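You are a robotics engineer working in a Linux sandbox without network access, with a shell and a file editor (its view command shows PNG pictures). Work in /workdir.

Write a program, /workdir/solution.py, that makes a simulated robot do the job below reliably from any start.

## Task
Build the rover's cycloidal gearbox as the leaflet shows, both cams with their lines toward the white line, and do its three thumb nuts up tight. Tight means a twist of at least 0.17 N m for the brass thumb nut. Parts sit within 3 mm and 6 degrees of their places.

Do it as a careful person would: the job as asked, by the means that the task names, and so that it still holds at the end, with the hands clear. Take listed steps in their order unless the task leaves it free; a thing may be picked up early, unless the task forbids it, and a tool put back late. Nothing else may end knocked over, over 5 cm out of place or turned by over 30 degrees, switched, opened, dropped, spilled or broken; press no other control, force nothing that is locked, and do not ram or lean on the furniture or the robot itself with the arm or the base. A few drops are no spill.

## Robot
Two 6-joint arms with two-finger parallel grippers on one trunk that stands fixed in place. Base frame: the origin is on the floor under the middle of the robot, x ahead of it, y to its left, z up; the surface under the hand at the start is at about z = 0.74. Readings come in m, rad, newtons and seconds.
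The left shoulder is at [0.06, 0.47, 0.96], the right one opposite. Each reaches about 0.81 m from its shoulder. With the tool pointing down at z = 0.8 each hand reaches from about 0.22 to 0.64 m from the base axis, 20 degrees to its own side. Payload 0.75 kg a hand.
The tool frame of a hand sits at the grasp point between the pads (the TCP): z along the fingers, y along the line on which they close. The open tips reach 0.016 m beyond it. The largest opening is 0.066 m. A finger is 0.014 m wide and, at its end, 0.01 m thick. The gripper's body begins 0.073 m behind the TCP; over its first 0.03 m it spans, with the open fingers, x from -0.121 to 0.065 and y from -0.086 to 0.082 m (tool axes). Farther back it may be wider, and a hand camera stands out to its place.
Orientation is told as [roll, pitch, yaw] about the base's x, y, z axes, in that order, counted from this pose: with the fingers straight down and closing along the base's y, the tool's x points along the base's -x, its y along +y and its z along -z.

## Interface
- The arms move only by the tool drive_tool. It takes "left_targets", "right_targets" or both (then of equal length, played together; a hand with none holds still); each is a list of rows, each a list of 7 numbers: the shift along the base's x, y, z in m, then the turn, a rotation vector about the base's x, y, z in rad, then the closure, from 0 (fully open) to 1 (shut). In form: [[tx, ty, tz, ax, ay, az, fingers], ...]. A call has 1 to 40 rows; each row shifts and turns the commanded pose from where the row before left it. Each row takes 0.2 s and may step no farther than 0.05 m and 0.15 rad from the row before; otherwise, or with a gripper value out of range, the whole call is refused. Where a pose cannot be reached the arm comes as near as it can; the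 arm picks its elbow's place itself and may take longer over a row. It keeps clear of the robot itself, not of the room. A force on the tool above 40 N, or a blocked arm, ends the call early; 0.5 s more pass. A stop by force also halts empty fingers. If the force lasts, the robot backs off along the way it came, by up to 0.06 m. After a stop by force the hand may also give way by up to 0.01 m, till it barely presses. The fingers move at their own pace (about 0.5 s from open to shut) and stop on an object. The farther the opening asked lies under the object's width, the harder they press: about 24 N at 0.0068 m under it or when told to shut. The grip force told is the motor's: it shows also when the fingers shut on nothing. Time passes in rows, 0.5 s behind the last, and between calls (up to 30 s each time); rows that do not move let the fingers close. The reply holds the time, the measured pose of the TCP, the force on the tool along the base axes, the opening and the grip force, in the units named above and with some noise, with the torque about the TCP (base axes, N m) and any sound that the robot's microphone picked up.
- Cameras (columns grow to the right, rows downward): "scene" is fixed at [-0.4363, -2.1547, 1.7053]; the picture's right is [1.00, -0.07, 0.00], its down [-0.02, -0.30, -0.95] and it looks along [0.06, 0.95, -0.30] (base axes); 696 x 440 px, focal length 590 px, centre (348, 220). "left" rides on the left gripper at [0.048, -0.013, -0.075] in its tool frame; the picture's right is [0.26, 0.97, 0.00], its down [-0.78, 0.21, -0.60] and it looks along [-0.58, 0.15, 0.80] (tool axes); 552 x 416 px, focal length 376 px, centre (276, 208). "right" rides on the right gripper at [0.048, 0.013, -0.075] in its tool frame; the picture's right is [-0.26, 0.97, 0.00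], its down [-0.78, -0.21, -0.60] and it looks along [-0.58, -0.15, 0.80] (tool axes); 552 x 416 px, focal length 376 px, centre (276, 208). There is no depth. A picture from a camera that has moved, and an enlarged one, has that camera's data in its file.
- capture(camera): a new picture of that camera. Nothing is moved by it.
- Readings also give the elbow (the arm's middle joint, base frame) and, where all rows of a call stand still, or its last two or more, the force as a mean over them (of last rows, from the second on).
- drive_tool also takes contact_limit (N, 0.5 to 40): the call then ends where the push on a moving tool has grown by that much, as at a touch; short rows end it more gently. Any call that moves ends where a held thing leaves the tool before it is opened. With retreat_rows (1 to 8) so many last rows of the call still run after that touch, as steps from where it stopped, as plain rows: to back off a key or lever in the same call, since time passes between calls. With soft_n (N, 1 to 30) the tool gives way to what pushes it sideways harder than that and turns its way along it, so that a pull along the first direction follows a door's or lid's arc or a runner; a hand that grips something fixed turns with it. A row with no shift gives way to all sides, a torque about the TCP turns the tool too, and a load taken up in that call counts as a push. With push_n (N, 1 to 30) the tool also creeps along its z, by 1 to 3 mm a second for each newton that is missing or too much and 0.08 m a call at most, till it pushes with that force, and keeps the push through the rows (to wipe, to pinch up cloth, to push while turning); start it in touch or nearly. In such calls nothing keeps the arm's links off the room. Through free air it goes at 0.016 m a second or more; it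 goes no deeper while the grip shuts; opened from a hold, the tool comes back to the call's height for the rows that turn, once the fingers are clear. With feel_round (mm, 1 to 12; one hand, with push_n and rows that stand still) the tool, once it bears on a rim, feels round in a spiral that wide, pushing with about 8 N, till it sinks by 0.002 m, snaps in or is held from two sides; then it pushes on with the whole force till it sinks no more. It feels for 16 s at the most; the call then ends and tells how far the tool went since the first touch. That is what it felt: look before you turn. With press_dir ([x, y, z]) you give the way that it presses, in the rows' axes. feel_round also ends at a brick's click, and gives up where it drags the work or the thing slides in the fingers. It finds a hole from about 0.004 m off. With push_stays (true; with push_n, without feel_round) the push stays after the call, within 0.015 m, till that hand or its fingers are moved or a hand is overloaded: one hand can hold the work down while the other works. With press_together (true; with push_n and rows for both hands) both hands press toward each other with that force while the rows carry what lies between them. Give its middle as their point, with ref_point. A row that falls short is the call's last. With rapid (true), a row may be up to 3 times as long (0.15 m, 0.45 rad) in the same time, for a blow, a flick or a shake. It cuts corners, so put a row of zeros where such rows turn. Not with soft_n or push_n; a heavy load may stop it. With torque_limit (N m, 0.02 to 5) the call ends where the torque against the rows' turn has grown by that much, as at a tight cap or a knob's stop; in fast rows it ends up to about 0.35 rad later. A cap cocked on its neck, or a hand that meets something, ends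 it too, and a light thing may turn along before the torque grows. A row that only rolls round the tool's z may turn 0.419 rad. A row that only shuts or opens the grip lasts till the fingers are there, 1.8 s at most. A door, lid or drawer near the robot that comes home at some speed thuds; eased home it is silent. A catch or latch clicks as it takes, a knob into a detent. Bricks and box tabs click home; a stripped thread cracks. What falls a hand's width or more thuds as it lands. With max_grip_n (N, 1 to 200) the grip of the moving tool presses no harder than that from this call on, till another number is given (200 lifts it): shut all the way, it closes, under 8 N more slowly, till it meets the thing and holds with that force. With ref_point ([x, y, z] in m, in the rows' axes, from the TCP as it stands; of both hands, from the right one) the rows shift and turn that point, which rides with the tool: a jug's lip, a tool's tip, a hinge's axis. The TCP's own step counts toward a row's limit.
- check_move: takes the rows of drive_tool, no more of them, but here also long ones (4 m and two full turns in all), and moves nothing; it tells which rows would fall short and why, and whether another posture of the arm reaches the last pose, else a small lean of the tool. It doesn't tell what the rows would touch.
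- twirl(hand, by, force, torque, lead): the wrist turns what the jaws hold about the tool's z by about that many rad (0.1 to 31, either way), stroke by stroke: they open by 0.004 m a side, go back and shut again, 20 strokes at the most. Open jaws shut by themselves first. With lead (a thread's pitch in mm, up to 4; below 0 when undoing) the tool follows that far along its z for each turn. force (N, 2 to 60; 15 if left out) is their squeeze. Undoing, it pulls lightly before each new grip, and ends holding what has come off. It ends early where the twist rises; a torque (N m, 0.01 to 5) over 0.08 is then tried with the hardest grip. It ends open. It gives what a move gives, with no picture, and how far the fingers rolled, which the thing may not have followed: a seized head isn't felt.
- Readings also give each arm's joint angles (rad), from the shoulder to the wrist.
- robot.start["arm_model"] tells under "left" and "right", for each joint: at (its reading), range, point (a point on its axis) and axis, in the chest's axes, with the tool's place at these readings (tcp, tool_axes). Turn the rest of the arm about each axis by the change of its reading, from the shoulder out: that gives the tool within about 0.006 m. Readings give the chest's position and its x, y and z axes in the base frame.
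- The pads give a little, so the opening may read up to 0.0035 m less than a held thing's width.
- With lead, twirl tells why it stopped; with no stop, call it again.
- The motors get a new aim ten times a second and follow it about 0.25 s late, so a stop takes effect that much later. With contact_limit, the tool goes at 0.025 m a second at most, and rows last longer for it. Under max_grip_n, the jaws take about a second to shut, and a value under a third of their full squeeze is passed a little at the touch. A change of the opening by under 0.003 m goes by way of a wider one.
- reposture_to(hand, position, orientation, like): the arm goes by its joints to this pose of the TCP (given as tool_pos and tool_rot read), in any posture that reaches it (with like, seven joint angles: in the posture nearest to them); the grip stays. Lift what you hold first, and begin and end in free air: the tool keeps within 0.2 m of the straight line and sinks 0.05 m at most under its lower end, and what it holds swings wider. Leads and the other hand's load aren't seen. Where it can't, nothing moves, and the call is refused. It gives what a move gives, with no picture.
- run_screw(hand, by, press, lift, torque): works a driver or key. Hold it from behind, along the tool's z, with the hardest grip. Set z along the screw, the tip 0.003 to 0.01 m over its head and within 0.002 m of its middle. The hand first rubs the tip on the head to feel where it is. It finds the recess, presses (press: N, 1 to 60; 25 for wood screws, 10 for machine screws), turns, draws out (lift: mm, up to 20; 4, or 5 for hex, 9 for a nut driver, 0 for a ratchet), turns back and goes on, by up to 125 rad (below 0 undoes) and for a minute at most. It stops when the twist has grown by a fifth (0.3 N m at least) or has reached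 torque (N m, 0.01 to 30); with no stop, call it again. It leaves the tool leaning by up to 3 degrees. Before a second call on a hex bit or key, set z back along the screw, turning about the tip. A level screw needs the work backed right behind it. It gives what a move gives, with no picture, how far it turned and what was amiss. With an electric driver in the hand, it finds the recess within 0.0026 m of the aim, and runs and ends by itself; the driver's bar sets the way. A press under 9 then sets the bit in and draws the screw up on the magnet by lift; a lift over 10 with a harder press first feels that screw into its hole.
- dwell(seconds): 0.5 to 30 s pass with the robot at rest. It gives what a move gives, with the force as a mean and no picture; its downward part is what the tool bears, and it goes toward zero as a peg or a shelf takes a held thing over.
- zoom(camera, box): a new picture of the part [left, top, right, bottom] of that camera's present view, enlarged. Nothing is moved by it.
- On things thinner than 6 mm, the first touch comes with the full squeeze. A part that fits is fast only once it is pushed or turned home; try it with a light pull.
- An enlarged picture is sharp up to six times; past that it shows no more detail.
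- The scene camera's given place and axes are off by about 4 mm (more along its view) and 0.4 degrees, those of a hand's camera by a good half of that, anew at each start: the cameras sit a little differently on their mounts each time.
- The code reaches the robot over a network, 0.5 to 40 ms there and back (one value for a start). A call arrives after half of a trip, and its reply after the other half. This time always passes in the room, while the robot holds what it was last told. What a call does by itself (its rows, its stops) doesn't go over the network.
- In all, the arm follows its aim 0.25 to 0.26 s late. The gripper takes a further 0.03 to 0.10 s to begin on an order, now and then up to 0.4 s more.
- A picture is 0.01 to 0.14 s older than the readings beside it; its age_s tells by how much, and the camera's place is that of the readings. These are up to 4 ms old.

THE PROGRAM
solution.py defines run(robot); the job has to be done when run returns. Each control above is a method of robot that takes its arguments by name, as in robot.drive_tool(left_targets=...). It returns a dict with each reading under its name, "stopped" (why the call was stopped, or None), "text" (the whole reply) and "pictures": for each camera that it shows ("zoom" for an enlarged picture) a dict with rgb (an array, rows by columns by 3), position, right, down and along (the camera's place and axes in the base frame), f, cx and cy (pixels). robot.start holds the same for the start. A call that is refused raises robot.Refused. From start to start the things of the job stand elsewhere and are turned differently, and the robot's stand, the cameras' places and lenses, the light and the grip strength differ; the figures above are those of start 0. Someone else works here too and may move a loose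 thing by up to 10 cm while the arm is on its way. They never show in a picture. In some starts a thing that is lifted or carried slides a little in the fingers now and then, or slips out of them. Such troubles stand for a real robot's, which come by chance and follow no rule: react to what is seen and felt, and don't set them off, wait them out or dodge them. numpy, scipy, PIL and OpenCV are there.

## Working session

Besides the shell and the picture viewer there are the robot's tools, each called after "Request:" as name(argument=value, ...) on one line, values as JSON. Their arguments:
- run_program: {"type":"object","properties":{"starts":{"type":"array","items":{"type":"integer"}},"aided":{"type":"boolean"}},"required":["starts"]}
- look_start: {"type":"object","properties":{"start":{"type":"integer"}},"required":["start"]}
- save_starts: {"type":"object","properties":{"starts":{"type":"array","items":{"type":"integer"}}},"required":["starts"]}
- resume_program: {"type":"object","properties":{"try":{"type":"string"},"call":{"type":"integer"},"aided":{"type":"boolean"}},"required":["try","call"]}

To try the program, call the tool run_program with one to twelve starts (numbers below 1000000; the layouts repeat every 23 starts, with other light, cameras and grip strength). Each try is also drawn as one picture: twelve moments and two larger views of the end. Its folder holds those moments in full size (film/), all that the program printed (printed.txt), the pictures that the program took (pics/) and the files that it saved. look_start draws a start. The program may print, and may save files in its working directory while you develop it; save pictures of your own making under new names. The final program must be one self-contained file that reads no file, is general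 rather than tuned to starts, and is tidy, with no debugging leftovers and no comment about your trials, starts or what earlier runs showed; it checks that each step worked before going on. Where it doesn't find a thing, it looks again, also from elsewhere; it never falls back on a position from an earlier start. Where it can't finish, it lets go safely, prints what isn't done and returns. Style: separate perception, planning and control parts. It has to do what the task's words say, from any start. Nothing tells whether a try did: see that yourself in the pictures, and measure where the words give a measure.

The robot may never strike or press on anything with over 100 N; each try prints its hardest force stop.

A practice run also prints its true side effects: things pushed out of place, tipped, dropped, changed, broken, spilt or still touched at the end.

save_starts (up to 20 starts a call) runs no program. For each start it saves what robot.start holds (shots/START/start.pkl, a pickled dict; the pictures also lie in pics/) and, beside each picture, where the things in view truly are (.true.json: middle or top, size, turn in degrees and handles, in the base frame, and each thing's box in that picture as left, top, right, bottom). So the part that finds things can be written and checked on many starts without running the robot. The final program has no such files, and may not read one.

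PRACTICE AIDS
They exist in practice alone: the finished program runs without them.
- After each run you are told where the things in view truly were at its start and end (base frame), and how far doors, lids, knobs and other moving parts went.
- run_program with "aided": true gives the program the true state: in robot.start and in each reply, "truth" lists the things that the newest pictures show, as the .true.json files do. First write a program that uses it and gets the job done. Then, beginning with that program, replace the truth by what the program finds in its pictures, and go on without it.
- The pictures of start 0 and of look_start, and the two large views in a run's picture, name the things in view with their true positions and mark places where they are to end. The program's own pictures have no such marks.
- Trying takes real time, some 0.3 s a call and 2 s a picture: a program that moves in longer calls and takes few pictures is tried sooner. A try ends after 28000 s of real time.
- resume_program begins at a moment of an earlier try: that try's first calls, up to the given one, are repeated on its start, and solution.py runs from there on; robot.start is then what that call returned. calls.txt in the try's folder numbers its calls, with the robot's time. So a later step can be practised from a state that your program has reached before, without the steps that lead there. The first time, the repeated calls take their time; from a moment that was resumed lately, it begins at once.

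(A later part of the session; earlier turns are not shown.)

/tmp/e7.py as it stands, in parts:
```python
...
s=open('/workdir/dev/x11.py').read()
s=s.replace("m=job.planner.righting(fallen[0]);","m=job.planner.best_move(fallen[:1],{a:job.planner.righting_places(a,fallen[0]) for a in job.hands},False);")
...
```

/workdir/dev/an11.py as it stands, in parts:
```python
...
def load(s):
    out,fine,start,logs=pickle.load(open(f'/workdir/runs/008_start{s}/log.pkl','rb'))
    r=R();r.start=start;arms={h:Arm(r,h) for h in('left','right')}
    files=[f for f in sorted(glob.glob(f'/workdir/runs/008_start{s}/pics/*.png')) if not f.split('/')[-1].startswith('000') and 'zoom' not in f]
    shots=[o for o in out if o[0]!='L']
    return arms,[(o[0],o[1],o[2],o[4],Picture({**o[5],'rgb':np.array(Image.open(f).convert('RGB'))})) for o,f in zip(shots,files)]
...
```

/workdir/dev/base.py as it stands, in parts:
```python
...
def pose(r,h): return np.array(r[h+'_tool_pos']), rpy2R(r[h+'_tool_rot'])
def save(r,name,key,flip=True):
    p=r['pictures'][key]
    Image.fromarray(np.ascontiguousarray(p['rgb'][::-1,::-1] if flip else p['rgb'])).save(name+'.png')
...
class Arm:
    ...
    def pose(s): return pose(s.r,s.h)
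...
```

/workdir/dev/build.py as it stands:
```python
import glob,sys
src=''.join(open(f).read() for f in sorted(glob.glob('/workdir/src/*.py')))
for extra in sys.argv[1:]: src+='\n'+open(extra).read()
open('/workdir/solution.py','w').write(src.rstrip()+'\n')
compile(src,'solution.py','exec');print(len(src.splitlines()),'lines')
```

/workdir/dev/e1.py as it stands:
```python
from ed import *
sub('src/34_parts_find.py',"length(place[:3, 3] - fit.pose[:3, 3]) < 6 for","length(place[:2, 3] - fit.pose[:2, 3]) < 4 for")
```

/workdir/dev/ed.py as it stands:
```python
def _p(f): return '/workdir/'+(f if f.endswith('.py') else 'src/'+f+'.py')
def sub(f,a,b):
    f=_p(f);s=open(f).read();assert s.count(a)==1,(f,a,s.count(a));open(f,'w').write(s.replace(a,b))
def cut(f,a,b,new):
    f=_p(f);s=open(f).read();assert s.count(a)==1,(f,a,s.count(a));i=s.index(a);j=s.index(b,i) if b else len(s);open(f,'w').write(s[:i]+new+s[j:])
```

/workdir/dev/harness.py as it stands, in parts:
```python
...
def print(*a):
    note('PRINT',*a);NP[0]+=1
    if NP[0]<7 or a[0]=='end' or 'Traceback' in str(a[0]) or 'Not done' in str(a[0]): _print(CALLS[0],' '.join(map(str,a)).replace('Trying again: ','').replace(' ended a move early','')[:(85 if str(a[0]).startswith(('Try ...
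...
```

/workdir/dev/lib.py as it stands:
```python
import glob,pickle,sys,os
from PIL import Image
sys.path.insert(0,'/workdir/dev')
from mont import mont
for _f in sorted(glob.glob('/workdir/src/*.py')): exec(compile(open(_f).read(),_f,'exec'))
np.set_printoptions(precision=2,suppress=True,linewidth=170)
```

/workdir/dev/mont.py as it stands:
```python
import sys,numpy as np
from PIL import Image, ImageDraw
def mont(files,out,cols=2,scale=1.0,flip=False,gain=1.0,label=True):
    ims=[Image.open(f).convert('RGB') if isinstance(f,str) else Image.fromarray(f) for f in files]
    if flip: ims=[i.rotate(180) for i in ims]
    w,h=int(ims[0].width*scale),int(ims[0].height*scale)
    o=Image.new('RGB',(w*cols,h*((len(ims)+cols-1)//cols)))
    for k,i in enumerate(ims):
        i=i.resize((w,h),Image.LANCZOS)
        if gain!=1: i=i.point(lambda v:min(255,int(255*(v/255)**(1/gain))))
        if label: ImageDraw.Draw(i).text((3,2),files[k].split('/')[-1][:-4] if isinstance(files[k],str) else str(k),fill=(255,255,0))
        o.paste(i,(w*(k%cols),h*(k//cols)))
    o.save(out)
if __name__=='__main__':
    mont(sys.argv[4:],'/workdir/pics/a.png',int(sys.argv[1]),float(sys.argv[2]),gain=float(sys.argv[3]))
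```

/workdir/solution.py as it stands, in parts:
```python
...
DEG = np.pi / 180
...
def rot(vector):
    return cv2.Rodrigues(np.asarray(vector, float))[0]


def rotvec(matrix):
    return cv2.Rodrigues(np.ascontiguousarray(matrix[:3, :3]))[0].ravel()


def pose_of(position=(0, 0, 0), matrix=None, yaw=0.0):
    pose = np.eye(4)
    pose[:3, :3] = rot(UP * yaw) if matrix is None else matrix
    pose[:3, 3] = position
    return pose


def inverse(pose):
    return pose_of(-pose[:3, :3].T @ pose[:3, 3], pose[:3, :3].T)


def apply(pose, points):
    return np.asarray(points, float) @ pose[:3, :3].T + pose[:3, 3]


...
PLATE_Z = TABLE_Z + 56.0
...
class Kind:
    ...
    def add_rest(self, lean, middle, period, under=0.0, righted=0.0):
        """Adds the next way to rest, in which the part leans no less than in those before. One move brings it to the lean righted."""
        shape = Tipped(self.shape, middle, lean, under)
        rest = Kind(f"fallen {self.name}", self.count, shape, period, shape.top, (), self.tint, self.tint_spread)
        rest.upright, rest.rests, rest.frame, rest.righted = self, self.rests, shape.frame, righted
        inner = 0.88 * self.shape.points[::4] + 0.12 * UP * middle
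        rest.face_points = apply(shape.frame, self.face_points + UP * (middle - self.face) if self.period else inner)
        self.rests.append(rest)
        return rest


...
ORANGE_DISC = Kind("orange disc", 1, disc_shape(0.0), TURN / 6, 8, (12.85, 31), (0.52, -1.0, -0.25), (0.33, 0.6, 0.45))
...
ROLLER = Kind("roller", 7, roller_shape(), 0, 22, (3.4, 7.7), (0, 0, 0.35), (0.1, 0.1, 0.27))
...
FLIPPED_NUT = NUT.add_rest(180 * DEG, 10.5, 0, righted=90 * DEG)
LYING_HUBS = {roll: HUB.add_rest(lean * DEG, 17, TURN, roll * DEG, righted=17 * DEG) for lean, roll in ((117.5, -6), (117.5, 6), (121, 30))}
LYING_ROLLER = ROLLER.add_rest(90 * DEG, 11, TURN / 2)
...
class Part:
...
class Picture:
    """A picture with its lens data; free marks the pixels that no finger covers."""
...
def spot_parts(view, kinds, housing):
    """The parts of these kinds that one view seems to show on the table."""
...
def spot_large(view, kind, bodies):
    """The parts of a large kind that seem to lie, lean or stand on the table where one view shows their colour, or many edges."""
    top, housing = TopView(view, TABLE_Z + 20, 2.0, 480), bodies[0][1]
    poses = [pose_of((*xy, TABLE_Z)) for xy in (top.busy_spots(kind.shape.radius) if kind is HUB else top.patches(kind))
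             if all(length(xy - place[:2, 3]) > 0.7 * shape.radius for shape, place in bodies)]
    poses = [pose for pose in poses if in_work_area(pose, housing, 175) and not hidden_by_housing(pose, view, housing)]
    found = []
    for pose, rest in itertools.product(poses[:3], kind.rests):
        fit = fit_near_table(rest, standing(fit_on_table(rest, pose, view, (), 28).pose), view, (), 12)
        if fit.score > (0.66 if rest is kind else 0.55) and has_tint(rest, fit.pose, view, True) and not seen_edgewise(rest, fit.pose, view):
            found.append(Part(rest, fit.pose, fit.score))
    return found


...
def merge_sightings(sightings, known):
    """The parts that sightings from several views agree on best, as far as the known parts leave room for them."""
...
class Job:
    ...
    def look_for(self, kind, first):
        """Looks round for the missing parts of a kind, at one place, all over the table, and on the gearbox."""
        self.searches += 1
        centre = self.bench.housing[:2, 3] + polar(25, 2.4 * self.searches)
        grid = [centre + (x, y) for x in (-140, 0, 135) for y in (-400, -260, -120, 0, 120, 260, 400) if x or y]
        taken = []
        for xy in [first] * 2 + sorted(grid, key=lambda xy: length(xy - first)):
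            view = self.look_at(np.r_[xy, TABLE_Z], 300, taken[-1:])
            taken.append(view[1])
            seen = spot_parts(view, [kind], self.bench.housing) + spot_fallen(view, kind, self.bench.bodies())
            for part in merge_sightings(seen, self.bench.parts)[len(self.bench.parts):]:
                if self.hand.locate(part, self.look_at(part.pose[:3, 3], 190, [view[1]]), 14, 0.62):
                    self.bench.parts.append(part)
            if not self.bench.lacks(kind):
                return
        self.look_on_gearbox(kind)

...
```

View /workdir/pics/a.png

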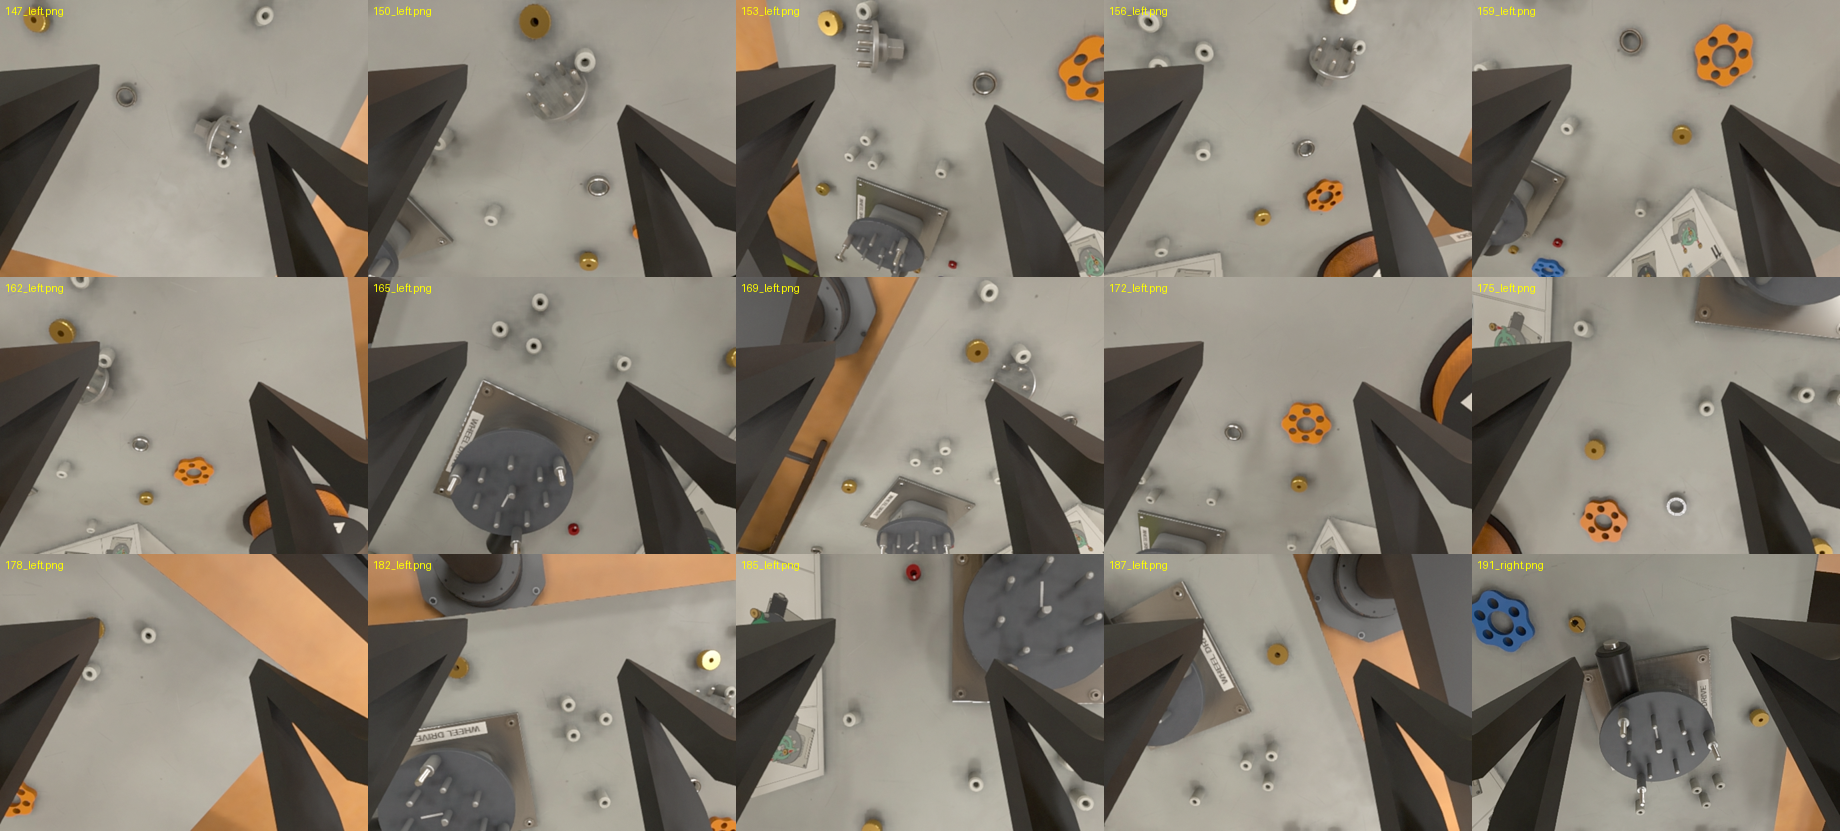

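```bash
cd /workdir; python - <<'E'
import sys; sys.path.insert(0,'dev')
from ed import *
sub('24_kinds',"((117.5, -6), (117.5, 6), (121, 30))","((121, 30), (117.5, -6), (117.5, 6))")
sub('24_kinds',"Adds the next way to rest, in which the part leans no less than in those before.","Adds a way to rest, at a lean and with the side at the angle under turned down.")
sub('34_parts_find',"itertools.product(poses[:3], kind.rests):","itertools.product(poses[:3], kind.rests[:2]):")
E
python dev/build.py; python -c "import solution"; diff dev/solution_056.py solution.py; cp solution.py dev/solution_062.py
```

```text
2507 lines
431c431
<         """Adds the next way to rest, in which the part leans farther than in those before. One move brings it to the lean righted."""
---
>         """Adds a way to rest, at a lean and with the side at the angle under turned down. One move brings it to the lean righted."""
452c452
< LYING_HUB = HUB.add_rest(121 * DEG, 17, TURN, TURN / 12, righted=17 * DEG)
---
> LYING_HUBS = {roll: HUB.add_rest(lean * DEG, 17, TURN, roll * DEG, righted=17 * DEG) for lean, roll in ((121, 30), (117.5, -6), (117.5, 6))}
793c793
<     rest = min(kind.rests, key=lambda rest: abs(lean_of(rest.frame) - lean_of(own)))
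---
>     rest = min(kind.rests, key=lambda rest: abs(lean_of(rest.frame) - lean_of(own)) - DEG * (rest is kind))
975c975
<     for pose, rest in itertools.product(poses[:3], kind.rests):
---
>     for pose, rest in itertools.product(poses[:3], kind.rests[:2]):
1386a1387,1392
> def lying_hub_holds(span, tip, middle):
>     """A lying hub is held across its flange. Where there is no room for that, two of its upper pins will do to move it."""
>     by_pins = [Hold(span, span + 10, tip, tip + 10, first, 360, sense * middle, cost=12) for first, sense in ((0, 1), (180, -1))]
>     return [Hold(51.0, 61, 14, 30, step=180), *by_pins]
> 
> 
1404c1410
<     LYING_HUB: [Hold(51.0, 61, 14, 30, step=180)],
---
>     **{rest: lying_hub_holds(25.0, 37.5, -2.5) if roll == 30 else lying_hub_holds(39.6, 31, -7) for roll, rest in LYING_HUBS.items()},
```

Request:
run_program(starts=[239,240,241,252], aided=false)

```text
start 239: the program ran to its end; ended at 2220 s after 1296 calls; force stops 0; side effects: none; picture: runs/062_start239/film.png
truly, at the start (base frame, m): gold cam middle [0.351, 0.038, 0.744], turned -59.0 degrees; ball bearing middle [0.379, -0.08, 0.744], turned -158.0 degrees; orange lobed disc middle [0.525, 0.405, 0.744], turned 57.0 degrees; red cam middle [0.608, -0.127, 0.744], turned 27.0 degrees; ball bearing middle [0.537, -0.115, 0.744], turned -133.0 degrees; blue lobed disc middle [0.403, -0.229, 0.744], turned 87.0 degrees; white roller middle [0.454, 0.359, 0.751], turned 22.0 degrees; white roller middle [0.372, 0.25, 0.751], turned 106.0 degrees; white roller middle [0.407, 0.324, 0.751], turned 169.0 degrees; white roller middle [0.374, 0.204, 0.751], turned 27.0 degrees; white roller middle [0.434, 0.407, 0.751], turned 80.0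 degrees; white roller middle [0.572, 0.242, 0.751], turned -76.0 degrees; white roller middle [0.527, 0.319, 0.751], turned -152.0 degrees; output hub middle [0.432, 0.471, 0.763], turned -92.0 degrees; green gearbox cover middle [0.517, -0.291, 0.744], turned 90.0 degrees; brass thumb nut middle [0.598, 0.369, 0.748], turned -17.0 degrees
truly, at the end (base frame, m): blue lobed disc middle [0.5, 0.052, 0.808], turned 88.0 degrees; white roller middle [0.47, 0.026, 0.807], turned 81.0 degrees; white roller middle [0.516, 0.085, 0.807], turned 131.0 degrees; output hub middle [0.5, 0.05, 0.821], turned -153.0 degrees; green gearbox cover middle [0.505, 0.06, 0.822], turned 150.0 degrees; brass thumb nut middle [0.44, 0.05, 0.834], turned 57.0 degrees

start 240: the program ran to its end; ended at 2156 s after 1234 calls; force stops 0; side effects: none; picture: runs/062_start240/film.png
truly, at the start (base frame, m): gold cam middle [0.509, 0.3, 0.744], turned 17.0 degrees; ball bearing middle [0.657, 0.125, 0.744], turned -75.0 degrees; orange lobed disc middle [0.481, 0.191, 0.744], turned 85.0 degrees; red cam middle [0.561, -0.203, 0.744], turned 47.0 degrees; ball bearing middle [0.368, -0.128, 0.744], turned 96.0 degrees; blue lobed disc middle [0.467, -0.206, 0.744], turned 22.0 degrees; white roller middle [0.514, 0.391, 0.751], turned -92.0 degrees; white roller middle [0.469, 0.259, 0.751], turned 55.0 degrees; white roller middle [0.412, 0.082, 0.751], turned 39.0 degrees; white roller middle [0.564, 0.113, 0.751], turned 123.0 degrees; white roller middle [0.589, 0.252, 0.751], turned 141.0 degrees; white roller middle [0.355, 0.076, 0.751], turned 112.0 degrees; white roller middle [0.418, 0.25, 0.751], turned 106.0 degrees; output hub middle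 [0.664, -0.073, 0.763], turned 172.0 degrees; green gearbox cover middle [0.654, -0.352, 0.744], turned -148.0 degrees; brass thumb nut middle [0.354, -0.279, 0.748], turned -101.0 degrees
truly, at the end (base frame, m): blue lobed disc middle [0.5, 0.003, 0.808], turned 148.0 degrees; white roller middle [0.47, -0.023, 0.807], turned 8.0 degrees; white roller middle [0.516, 0.034, 0.807], turned 73.0 degrees; output hub middle [0.5, 0.0, 0.821], turned 150.0 degrees; green gearbox cover middle [0.505, 0.009, 0.822], turned 150.0 degrees; brass thumb nut middle [0.44, 0.0, 0.834], turned -83.0 degrees; brass thumb nut middle [0.53, 0.052, 0.834], turned 32.0 degrees

start 241: the program ran to its end; ended at 2017 s after 1119 calls; force stops 0; side effects: none; picture: runs/062_start241/film.png
truly, at the start (base frame, m): gold cam middle [0.472, 0.276, 0.744], turned 49.0 degrees; ball bearing middle [0.586, 0.188, 0.744], turned -10.0 degrees; red cam middle [0.533, -0.199, 0.744], turned 100.0 degrees; ball bearing middle [0.562, -0.077, 0.744], turned -115.0 degrees; blue lobed disc middle [0.347, -0.078, 0.744], turned -147.0 degrees; white roller middle [0.529, 0.317, 0.751], turned -12.0 degrees; output hub middle [0.58, 0.116, 0.763], turned 127.0 degrees; green gearbox cover middle [0.431, -0.228, 0.744], turned -111.0 degrees; brass thumb nut middle [0.475, 0.323, 0.748], turned -23.0 degrees; brass thumb nut middle [0.489, -0.12, 0.748], turned 81.0 degrees
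truly, at the end (base frame, m): orange lobed disc middle [0.45, 0.048, 0.8], turned 90.0 degrees; blue lobed disc middle [0.45, 0.052, 0.808], turned -150.0 degrees; white roller middle [0.467, 0.084, 0.807], turned -94.0 degrees; white roller middle [0.42, 0.027, 0.807], turned -124.0 degrees; output hub middle [0.45, 0.05, 0.821], turned 150.0 degrees; green gearbox cover middle [0.456, 0.06, 0.822], turned 150.0 degrees; brass thumb nut middle [0.39, 0.05, 0.834], turned 100.0 degrees

start 252: the program ran to its end; ended at 1961 s after 797 calls; force stops 0; side effects: none; picture: runs/062_start252/film.png
truly, at the start (base frame, m): gold cam middle [0.332, -0.235, 0.744], turned 102.0 degrees; ball bearing middle [0.448, 0.19, 0.744], turned -92.0 degrees; orange lobed disc middle [0.64, 0.058, 0.744], turned -94.0 degrees; red cam middle [0.664, -0.18, 0.744], turned 69.0 degrees; ball bearing middle [0.535, -0.246, 0.744], turned 71.0 degrees; blue lobed disc middle [0.661, -0.347, 0.744], turned -87.0 degrees; white roller middle [0.429, 0.02, 0.751], turned 19.0 degrees; white roller middle [0.344, 0.238, 0.751], turned 61.0 degrees; white roller middle [0.553, 0.146, 0.751], turned 24.0 degrees; white roller middle [0.372, 0.091, 0.751], turned 44.0 degrees; white roller middle [0.547, 0.192, 0.751], turned -119.0 degrees; white roller middle [0.418, 0.252, 0.751], turned -30.0 degrees; white roller middle [0.438, 0.301, 0.751], turned -28.0 degrees; output hub middle [0.639, -0.026, 0.763], turned 158.0 degrees; green gearbox cover middle [0.581, -0.522, 0.744], turned -27.0 degrees; brass thumb nut middle [0.38, -0.244, 0.748], turned 134.0 degrees
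truly, at the end (base frame, m): orange lobed disc middle [0.398, 0.021, 0.744], turned -171.0 degrees; blue lobed disc middle [0.661, -0.347, 0.744], turned -87.0 degrees; white roller middle [0.344, 0.238, 0.751], turned 61.0 degrees; white roller middle [0.418, 0.252, 0.751], turned -30.0 degrees; white roller middle [0.438, 0.301, 0.751], turned -28.0 degrees; output hub middle [0.45, -0.252, 0.763], turned -100.0 degrees; green gearbox cover middle [0.581, -0.522, 0.744], turned -27.0 degrees; brass thumb nut middle [0.38, -0.244, 0.748], turned 134.0 degrees; brass thumb nut middle [0.371, -0.315, 0.748], turned 107.0 degrees
Trying again: the right arm ended a move early: stopped in row 9 (right hand): the held thing left the tool; the commanded pose is now the measured one.
Trying again: no orange disc is to be seen.
Trying again: no orange disc is to be seen.
Trying again: no orange disc is to be seen.
Trying again: no orange disc is to be seen.
Trying again: no orange disc is to be seen.
Trying again: no orange disc is to be seen.
Trying again: no orange disc is to be seen.
Trying again: no orange disc is to be seen.
Stopping: the orange disc could not be fitted. Not done: orange disc, red cam, ball bearing, blue disc, roller, roller, roller, roller, roller, roller, roller, output hub, cover, thumb nut, thumb nut, thumb nut.
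```

```bash
cd /workdir/dev; timeout 50 python - <<'E'
from lib import *
import json
from PIL import ImageDraw
fs=sorted(glob.glob('/workdir/runs/062_start252/pics/*.png'),key=lambda f:int(f.split('/')[-1].split('_')[0]))
H=pose_of((500,-100,PLATE_Z),yaw=-90*DEG);P=np.array([398,21,748.]);ims=[]
for f in fs[-60:]:
    j=json.load(open(f[:-3]+'json'));cam=pose_of(np.array(j['position'])*1000,rot(rotvec(np.c_[j['right'],j['down'],j['along']])));c=apply(inverse(cam),P)
    if c[2]<380 and abs(c[0]/c[2])<0.25 and -0.45<c[1]/c[2]<0.1:
        rgb=np.array(Image.open(f).convert('RGB'));ims.append(rgb)
        seen=spot_parts((Picture({**j,'rgb':rgb}),cam),[ORANGE_DISC],H)
        roller=[Part(ROLLER,pose_of((429,20,740)))]
        print(f[-14:],[(round(p.score,2),p.pose[:2,3].round()) for p in seen],'kept with roller known:',len(merge_sightings(seen,roller))-1,'without:',len(merge_sightings(seen,[])))
        if len(ims)==3: break
Image.fromarray(np.hstack(ims)).save('/workdir/pics/a.png')
E
cd ..; python - <<'E'
import sys; sys.path.insert(0,'dev')
from ed import *
sub('60_job',"""            for part in merge_sightings(seen, self.bench.parts)[len(self.bench.parts):]:
""","""            known = [part for part in self.bench.parts if part.kind.shape.radius > 0.6 * kind.shape.radius]
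            for part in merge_sightings(seen, known)[len(known):]:
""")
sub('60_job','''at one place, all over the table, and on the gearbox."""''','''at one place, all over the table, and on the gearbox.

        A fallen part may lie where a much smaller one was last seen."""''')
E
python dev/build.py; python -c "
import solution as s
print([(k.name,round(k.shape.radius,1),min(r.shape.radius for r in k.rests)>0.6*k.shape.radius) for k in s.KINDS])"; diff dev/solution_062.py solution.py
```

```text
/702_right.png [] kept with roller known: 0 without: 0
s/727_left.png [(np.float64(0.94), array([403.,  19.]))] kept with roller known: 0 without: 1
/779_right.png [(np.float64(0.48), array([403.,  -1.]))] kept with roller known: 0 without: 0
2510 lines
[('gold cam', 8.7, True), ('red cam', 8.7, True), ('ball bearing', 12.7, True), ('orange disc', 32.2, True), ('blue disc', 32.2, True), ('roller', 8.1, True), ('output hub', 25.7, True), ('cover', 69.2, True), ('thumb nut', 12.5, np.True_)]
2311c2311,2313
<         """Looks round for the missing parts of a kind, at one place, all over the table, and on the gearbox."""
---
>         """Looks round for the missing parts of a kind, at one place, all over the table, and on the gearbox.
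> 
>         A fallen part may lie where a much smaller one was last seen."""
2320c2322,2323
<             for part in merge_sightings(seen, self.bench.parts)[len(self.bench.parts):]:
---
>             known = [part for part in self.bench.parts if part.kind.shape.radius > 0.6 * kind.shape.radius]
>             for part in merge_sightings(seen, known)[len(known):]:
```

View /workdir/pics/a.png

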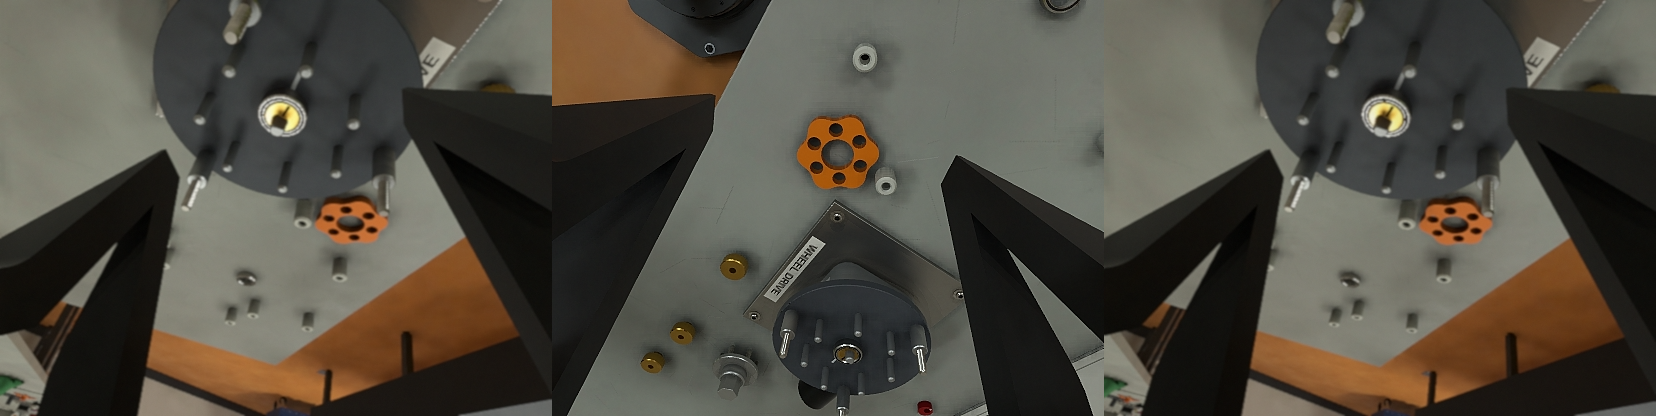

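Request:
run_program(starts=[253,254,255,256,257,258], aided=false)

```text
start 253: the program ran to its end; ended at 2083 s after 1149 calls; force stops 0; side effects: none; picture: runs/063_start253/film.png
truly, at the start (base frame, m): ball bearing middle [0.329, -0.073, 0.744], turned 72.0 degrees; orange lobed disc middle [0.399, 0.292, 0.744], turned 38.0 degrees; red cam middle [0.395, -0.195, 0.744], turned -34.0 degrees; ball bearing middle [0.513, -0.304, 0.744], turned -61.0 degrees; blue lobed disc middle [0.49, -0.219, 0.744], turned 167.0 degrees; white roller middle [0.478, 0.301, 0.751], turned 126.0 degrees; white roller middle [0.567, 0.367, 0.751], turned 75.0 degrees; white roller middle [0.519, 0.246, 0.751], turned -129.0 degrees; white roller middle [0.321, 0.126, 0.751], turned 136.0 degrees; white roller middle [0.548, 0.122, 0.751], turned -97.0 degrees; white roller middle [0.648, 0.239, 0.751], turned 3.0 degrees; white roller middle [0.373, 0.076, 0.751], turned -170.0 degrees; output hub middle [0.431, 0.158, 0.763], turned -77.0 degrees; green gearbox cover middle [0.402, -0.416, 0.744], turned 160.0 degrees; brass thumb nut middle [0.607, 0.016, 0.748], turned -168.0 degrees; brass thumb nut middle [0.362, 0.18, 0.748], turned 2.0 degrees
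truly, at the end (base frame, m): output hub middle [0.45, -0.049, 0.821], turned -31.0 degrees; green gearbox cover middle [0.455, -0.04, 0.822], turned 150.0 degrees; brass thumb nut middle [0.39, -0.05, 0.834], turned 95.0 degrees; brass thumb nut middle [0.48, 0.002, 0.834], turned 12.0 degrees; brass thumb nut middle [0.48, -0.102, 0.834], turned -116.0 degrees

start 254: the program ran to its end; ended at 2168 s after 1231 calls; force stops 0; side effects: none; picture: runs/063_start254/film.png
truly, at the start (base frame, m): gold cam middle [0.549, -0.134, 0.744], turned 163.0 degrees; ball bearing middle [0.322, 0.073, 0.744], turned -142.0 degrees; orange lobed disc middle [0.32, 0.289, 0.744], turned -61.0 degrees; red cam middle [0.401, 0.188, 0.744], turned 38.0 degrees; ball bearing middle [0.368, -0.289, 0.744], turned 153.0 degrees; blue lobed disc middle [0.489, -0.212, 0.744], turned 93.0 degrees; white roller middle [0.451, 0.128, 0.751], turned -108.0 degrees; white roller middle [0.559, 0.127, 0.751], turned 87.0 degrees; white roller middle [0.644, 0.238, 0.751], turned -99.0 degrees; white roller middle [0.475, 0.312, 0.751], turned 172.0 degrees; white roller middle [0.373, 0.015, 0.751], turned -149.0 degrees; white roller middle [0.525, 0.119, 0.751], turned 98.0 degrees; white roller middle [0.44, 0.212, 0.751], turned -47.0 degrees; output hub middle [0.515, 0.239, 0.763], turned -120.0 degrees; green gearbox cover middle [0.551, -0.373, 0.744], turned -162.0 degrees; brass thumb nut middle [0.367, -0.047, 0.748], turned -79.0 degrees
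truly, at the end (base frame, m): orange lobed disc middle [0.5, -0.002, 0.8], turned 90.0 degrees; blue lobed disc middle [0.5, 0.002, 0.808], turned 89.0 degrees; white roller middle [0.516, 0.035, 0.807], turned -64.0 degrees; white roller middle [0.463, 0.008, 0.807], turned 167.0 degrees; white roller middle [0.5, -0.038, 0.807], turned -139.0 degrees; white roller middle [0.537, 0.009, 0.807], turned 86.0 degrees; white roller middle [0.483, 0.034, 0.807], turned -59.0 degrees; output hub middle [0.5, 0.0, 0.821], turned -151.0 degrees; green gearbox cover middle [0.506, 0.01, 0.822], turned 150.0 degrees; brass thumb nut middle [0.53, -0.052, 0.834], turned -131.0 degrees; brass thumb nut middle [0.44, 0.0, 0.834], turned -164.0 degrees; brass thumb nut middle [0.53, 0.052, 0.834], turned -29.0 degrees
Trying again: the ball bearing is no longer where it was seen.

start 255: the program ran to its end; ended at 2095 s after 1089 calls; force stops 0; side effects: none; picture: runs/063_start255/film.png
truly, at the start (base frame, m): gold cam middle [0.521, 0.011, 0.744], turned 159.0 degrees; ball bearing middle [0.311, 0.227, 0.744], turned -4.0 degrees; orange lobed disc middle [0.534, 0.255, 0.744], turned 12.0 degrees; red cam middle [0.469, -0.22, 0.744], turned -19.0 degrees; ball bearing middle [0.378, -0.255, 0.744], turned 85.0 degrees; blue lobed disc middle [0.304, -0.284, 0.744], turned -112.0 degrees; white roller middle [0.367, 0.311, 0.751], turned -167.0 degrees; white roller middle [0.435, 0.126, 0.751], turned 0.0 degrees; white roller middle [0.327, 0.167, 0.751], turned 9.0 degrees; white roller middle [0.288, -0.142, 0.751], turned 135.0 degrees; white roller middle [0.514, -0.056, 0.751], turned -162.0 degrees; output hub middle [0.315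, 0.073, 0.763], turned -178.0 degrees; green gearbox cover middle [0.498, -0.336, 0.744], turned -99.0 degrees; brass thumb nut middle [0.531, -0.146, 0.748], turned 50.0 degrees; brass thumb nut middle [0.281, -0.359, 0.748], turned 124.0 degrees; brass thumb nut middle [0.283, -0.032, 0.748], turned -81.0 degrees
truly, at the end (base frame, m): white roller middle [0.37, -0.124, 0.807], turned 27.0 degrees; output hub middle [0.4, -0.1, 0.821], turned 149.0 degrees; green gearbox cover middle [0.389, -0.1, 0.822], turned -90.0 degrees; brass thumb nut middle [0.43, -0.048, 0.834], turned -3.0 degrees; brass thumb nut middle [0.43, -0.152, 0.834], turned -80.0 degrees

start 256: the program ran to its end; ended at 2420 s after 1259 calls; force stops 0; side effects: none; picture: runs/063_start256/film.png
truly, at the start (base frame, m): gold cam middle [0.406, 0.128, 0.744], turned 10.0 degrees; ball bearing middle [0.575, 0.052, 0.744], turned -144.0 degrees; orange lobed disc middle [0.641, 0.266, 0.744], turned 17.0 degrees; red cam middle [0.492, -0.303, 0.744], turned -90.0 degrees; ball bearing middle [0.349, -0.394, 0.744], turned 139.0 degrees; blue lobed disc middle [0.328, -0.157, 0.744], turned -130.0 degrees; white roller middle [0.669, 0.096, 0.751], turned 40.0 degrees; white roller middle [0.393, 0.172, 0.751], turned 180.0 degrees; white roller middle [0.435, 0.023, 0.751], turned -65.0 degrees; white roller middle [0.596, -0.038, 0.751], turned 68.0 degrees; white roller middle [0.446, 0.087, 0.751], turned -63.0 degrees; white roller middle [0.531, 0.167, 0.751], turned 27.0 degrees; white roller middle [0.468, 0.225, 0.751], turned 84.0 degrees; output hub middle [0.342, -0.029, 0.763], turned 32.0 degrees; green gearbox cover middle [0.546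, -0.419, 0.744], turned -64.0 degrees; brass thumb nut middle [0.5, -0.212, 0.748], turned -102.0 degrees
truly, at the end (base frame, m): white roller middle [0.47, -0.124, 0.807], turned -58.0 degrees; green gearbox cover middle [0.489, -0.101, 0.822], turned -90.0 degrees; brass thumb nut middle [0.53, -0.152, 0.834], turned -140.0 degrees

start 257: the program ran to its end; ended at 2068 s after 1153 calls; force stops 0; side effects: none; picture: runs/063_start257/film.png
truly, at the start (base frame, m): gold cam middle [0.514, -0.139, 0.744], turned 120.0 degrees; ball bearing middle [0.517, 0.305, 0.744], turned 77.0 degrees; orange lobed disc middle [0.608, 0.347, 0.744], turned -136.0 degrees; red cam middle [0.576, -0.065, 0.744], turned 104.0 degrees; ball bearing middle [0.326, -0.233, 0.744], turned -58.0 degrees; blue lobed disc middle [0.59, -0.154, 0.744], turned -34.0 degrees; white roller middle [0.386, 0.344, 0.751], turned 66.0 degrees; white roller middle [0.367, 0.145, 0.751], turned 104.0 degrees; white roller middle [0.405, 0.146, 0.751], turned -99.0 degrees; white roller middle [0.391, 0.187, 0.751], turned -65.0 degrees; white roller middle [0.65, 0.107, 0.751], turned -21.0 degrees; white roller middle [0.502, 0.175, 0.751], turned 115.0 degrees; white roller middle [0.312, 0.379, 0.751], turned -18.0 degrees; output hub middle [0.411, 0.453, 0.763], turned 39.0 degrees; green gearbox cover middle [0.488, -0.374, 0.744], turned -36.0 degrees; brass thumb nut middle [0.306, 0.028, 0.748], turned 31.0 degrees
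truly, at the end (base frame, m): orange lobed disc middle [0.449, -0.002, 0.8], turned -149.0 degrees; blue lobed disc middle [0.45, 0.002, 0.808], turned 28.0 degrees; white roller middle [0.42, -0.024, 0.807], turned -45.0 degrees; output hub middle [0.45, 0.0, 0.821], turned -31.0 degrees; green gearbox cover middle [0.438, 0.0, 0.822], turned -90.0 degrees; brass thumb nut middle [0.39, 0.0, 0.834], turned -130.0 degrees
Trying again: the ball bearing is no longer where it was seen.
Trying again: the orange disc cannot be put down as it sits in the fingers.

start 258: the program ran to its end; ended at 2262 s after 1204 calls; force stops 0; side effects: none; picture: runs/063_start258/film.png
truly, at the start (base frame, m): gold cam middle [0.507, 0.317, 0.744], turned -7.0 degrees; orange lobed disc middle [0.528, 0.162, 0.744], turned -102.0 degrees; red cam middle [0.511, -0.175, 0.744], turned 24.0 degrees; blue lobed disc middle [0.587, 0.053, 0.744], turned -120.0 degrees; white roller middle [0.439, 0.364, 0.751], turned 36.0 degrees; white roller middle [0.385, 0.343, 0.751], turned 54.0 degrees; white roller middle [0.555, 0.354, 0.751], turned 91.0 degrees; white roller middle [0.352, 0.425, 0.751], turned 160.0 degrees; output hub middle [0.491, 0.258, 0.763], turned 169.0 degrees; green gearbox cover middle [0.388, -0.284, 0.744], turned 126.0 degrees; brass thumb nut middle [0.444, 0.132, 0.748], turned -64.0 degrees; brass thumb nut middle [0.361, -0.128, 0.748], turned 85.0 degrees; brass thumb nut middle [0.61, -0.073, 0.748], turned 171.0 degrees
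truly, at the end (base frame, m): blue lobed disc middle [0.45, 0.002, 0.808], turned 91.0 degrees; white roller middle [0.48, -0.024, 0.807], turned -169.0 degrees; white roller middle [0.487, 0.009, 0.807], turned 87.0 degrees; white roller middle [0.467, 0.034, 0.807], turned 169.0 degrees; output hub middle [0.45, 0.0, 0.821], turned -90.0 degrees; green gearbox cover middle [0.456, 0.009, 0.822], turned 150.0 degrees; brass thumb nut middle [0.48, 0.052, 0.834], turned -122.0 degrees; brass thumb nut middle [0.48, -0.052, 0.834], turned 88.0 degrees; brass thumb nut middle [0.39, 0.0, 0.834], turned 153.0 degrees
Trying again: the orange disc has swung in the fingers.
Trying again: the ball bearing has swung in the fingers.
Trying again: the left arm ended a move early: stopped in row 9 (left hand): the held thing left the tool; the commanded pose is now the measured one.
```

```bash
cd /workdir; cmp solution.py runs/063_start253/solution.py && echo "solution.py is the build that ran in 063"
```

```text
solution.py is the build that ran in 063
```

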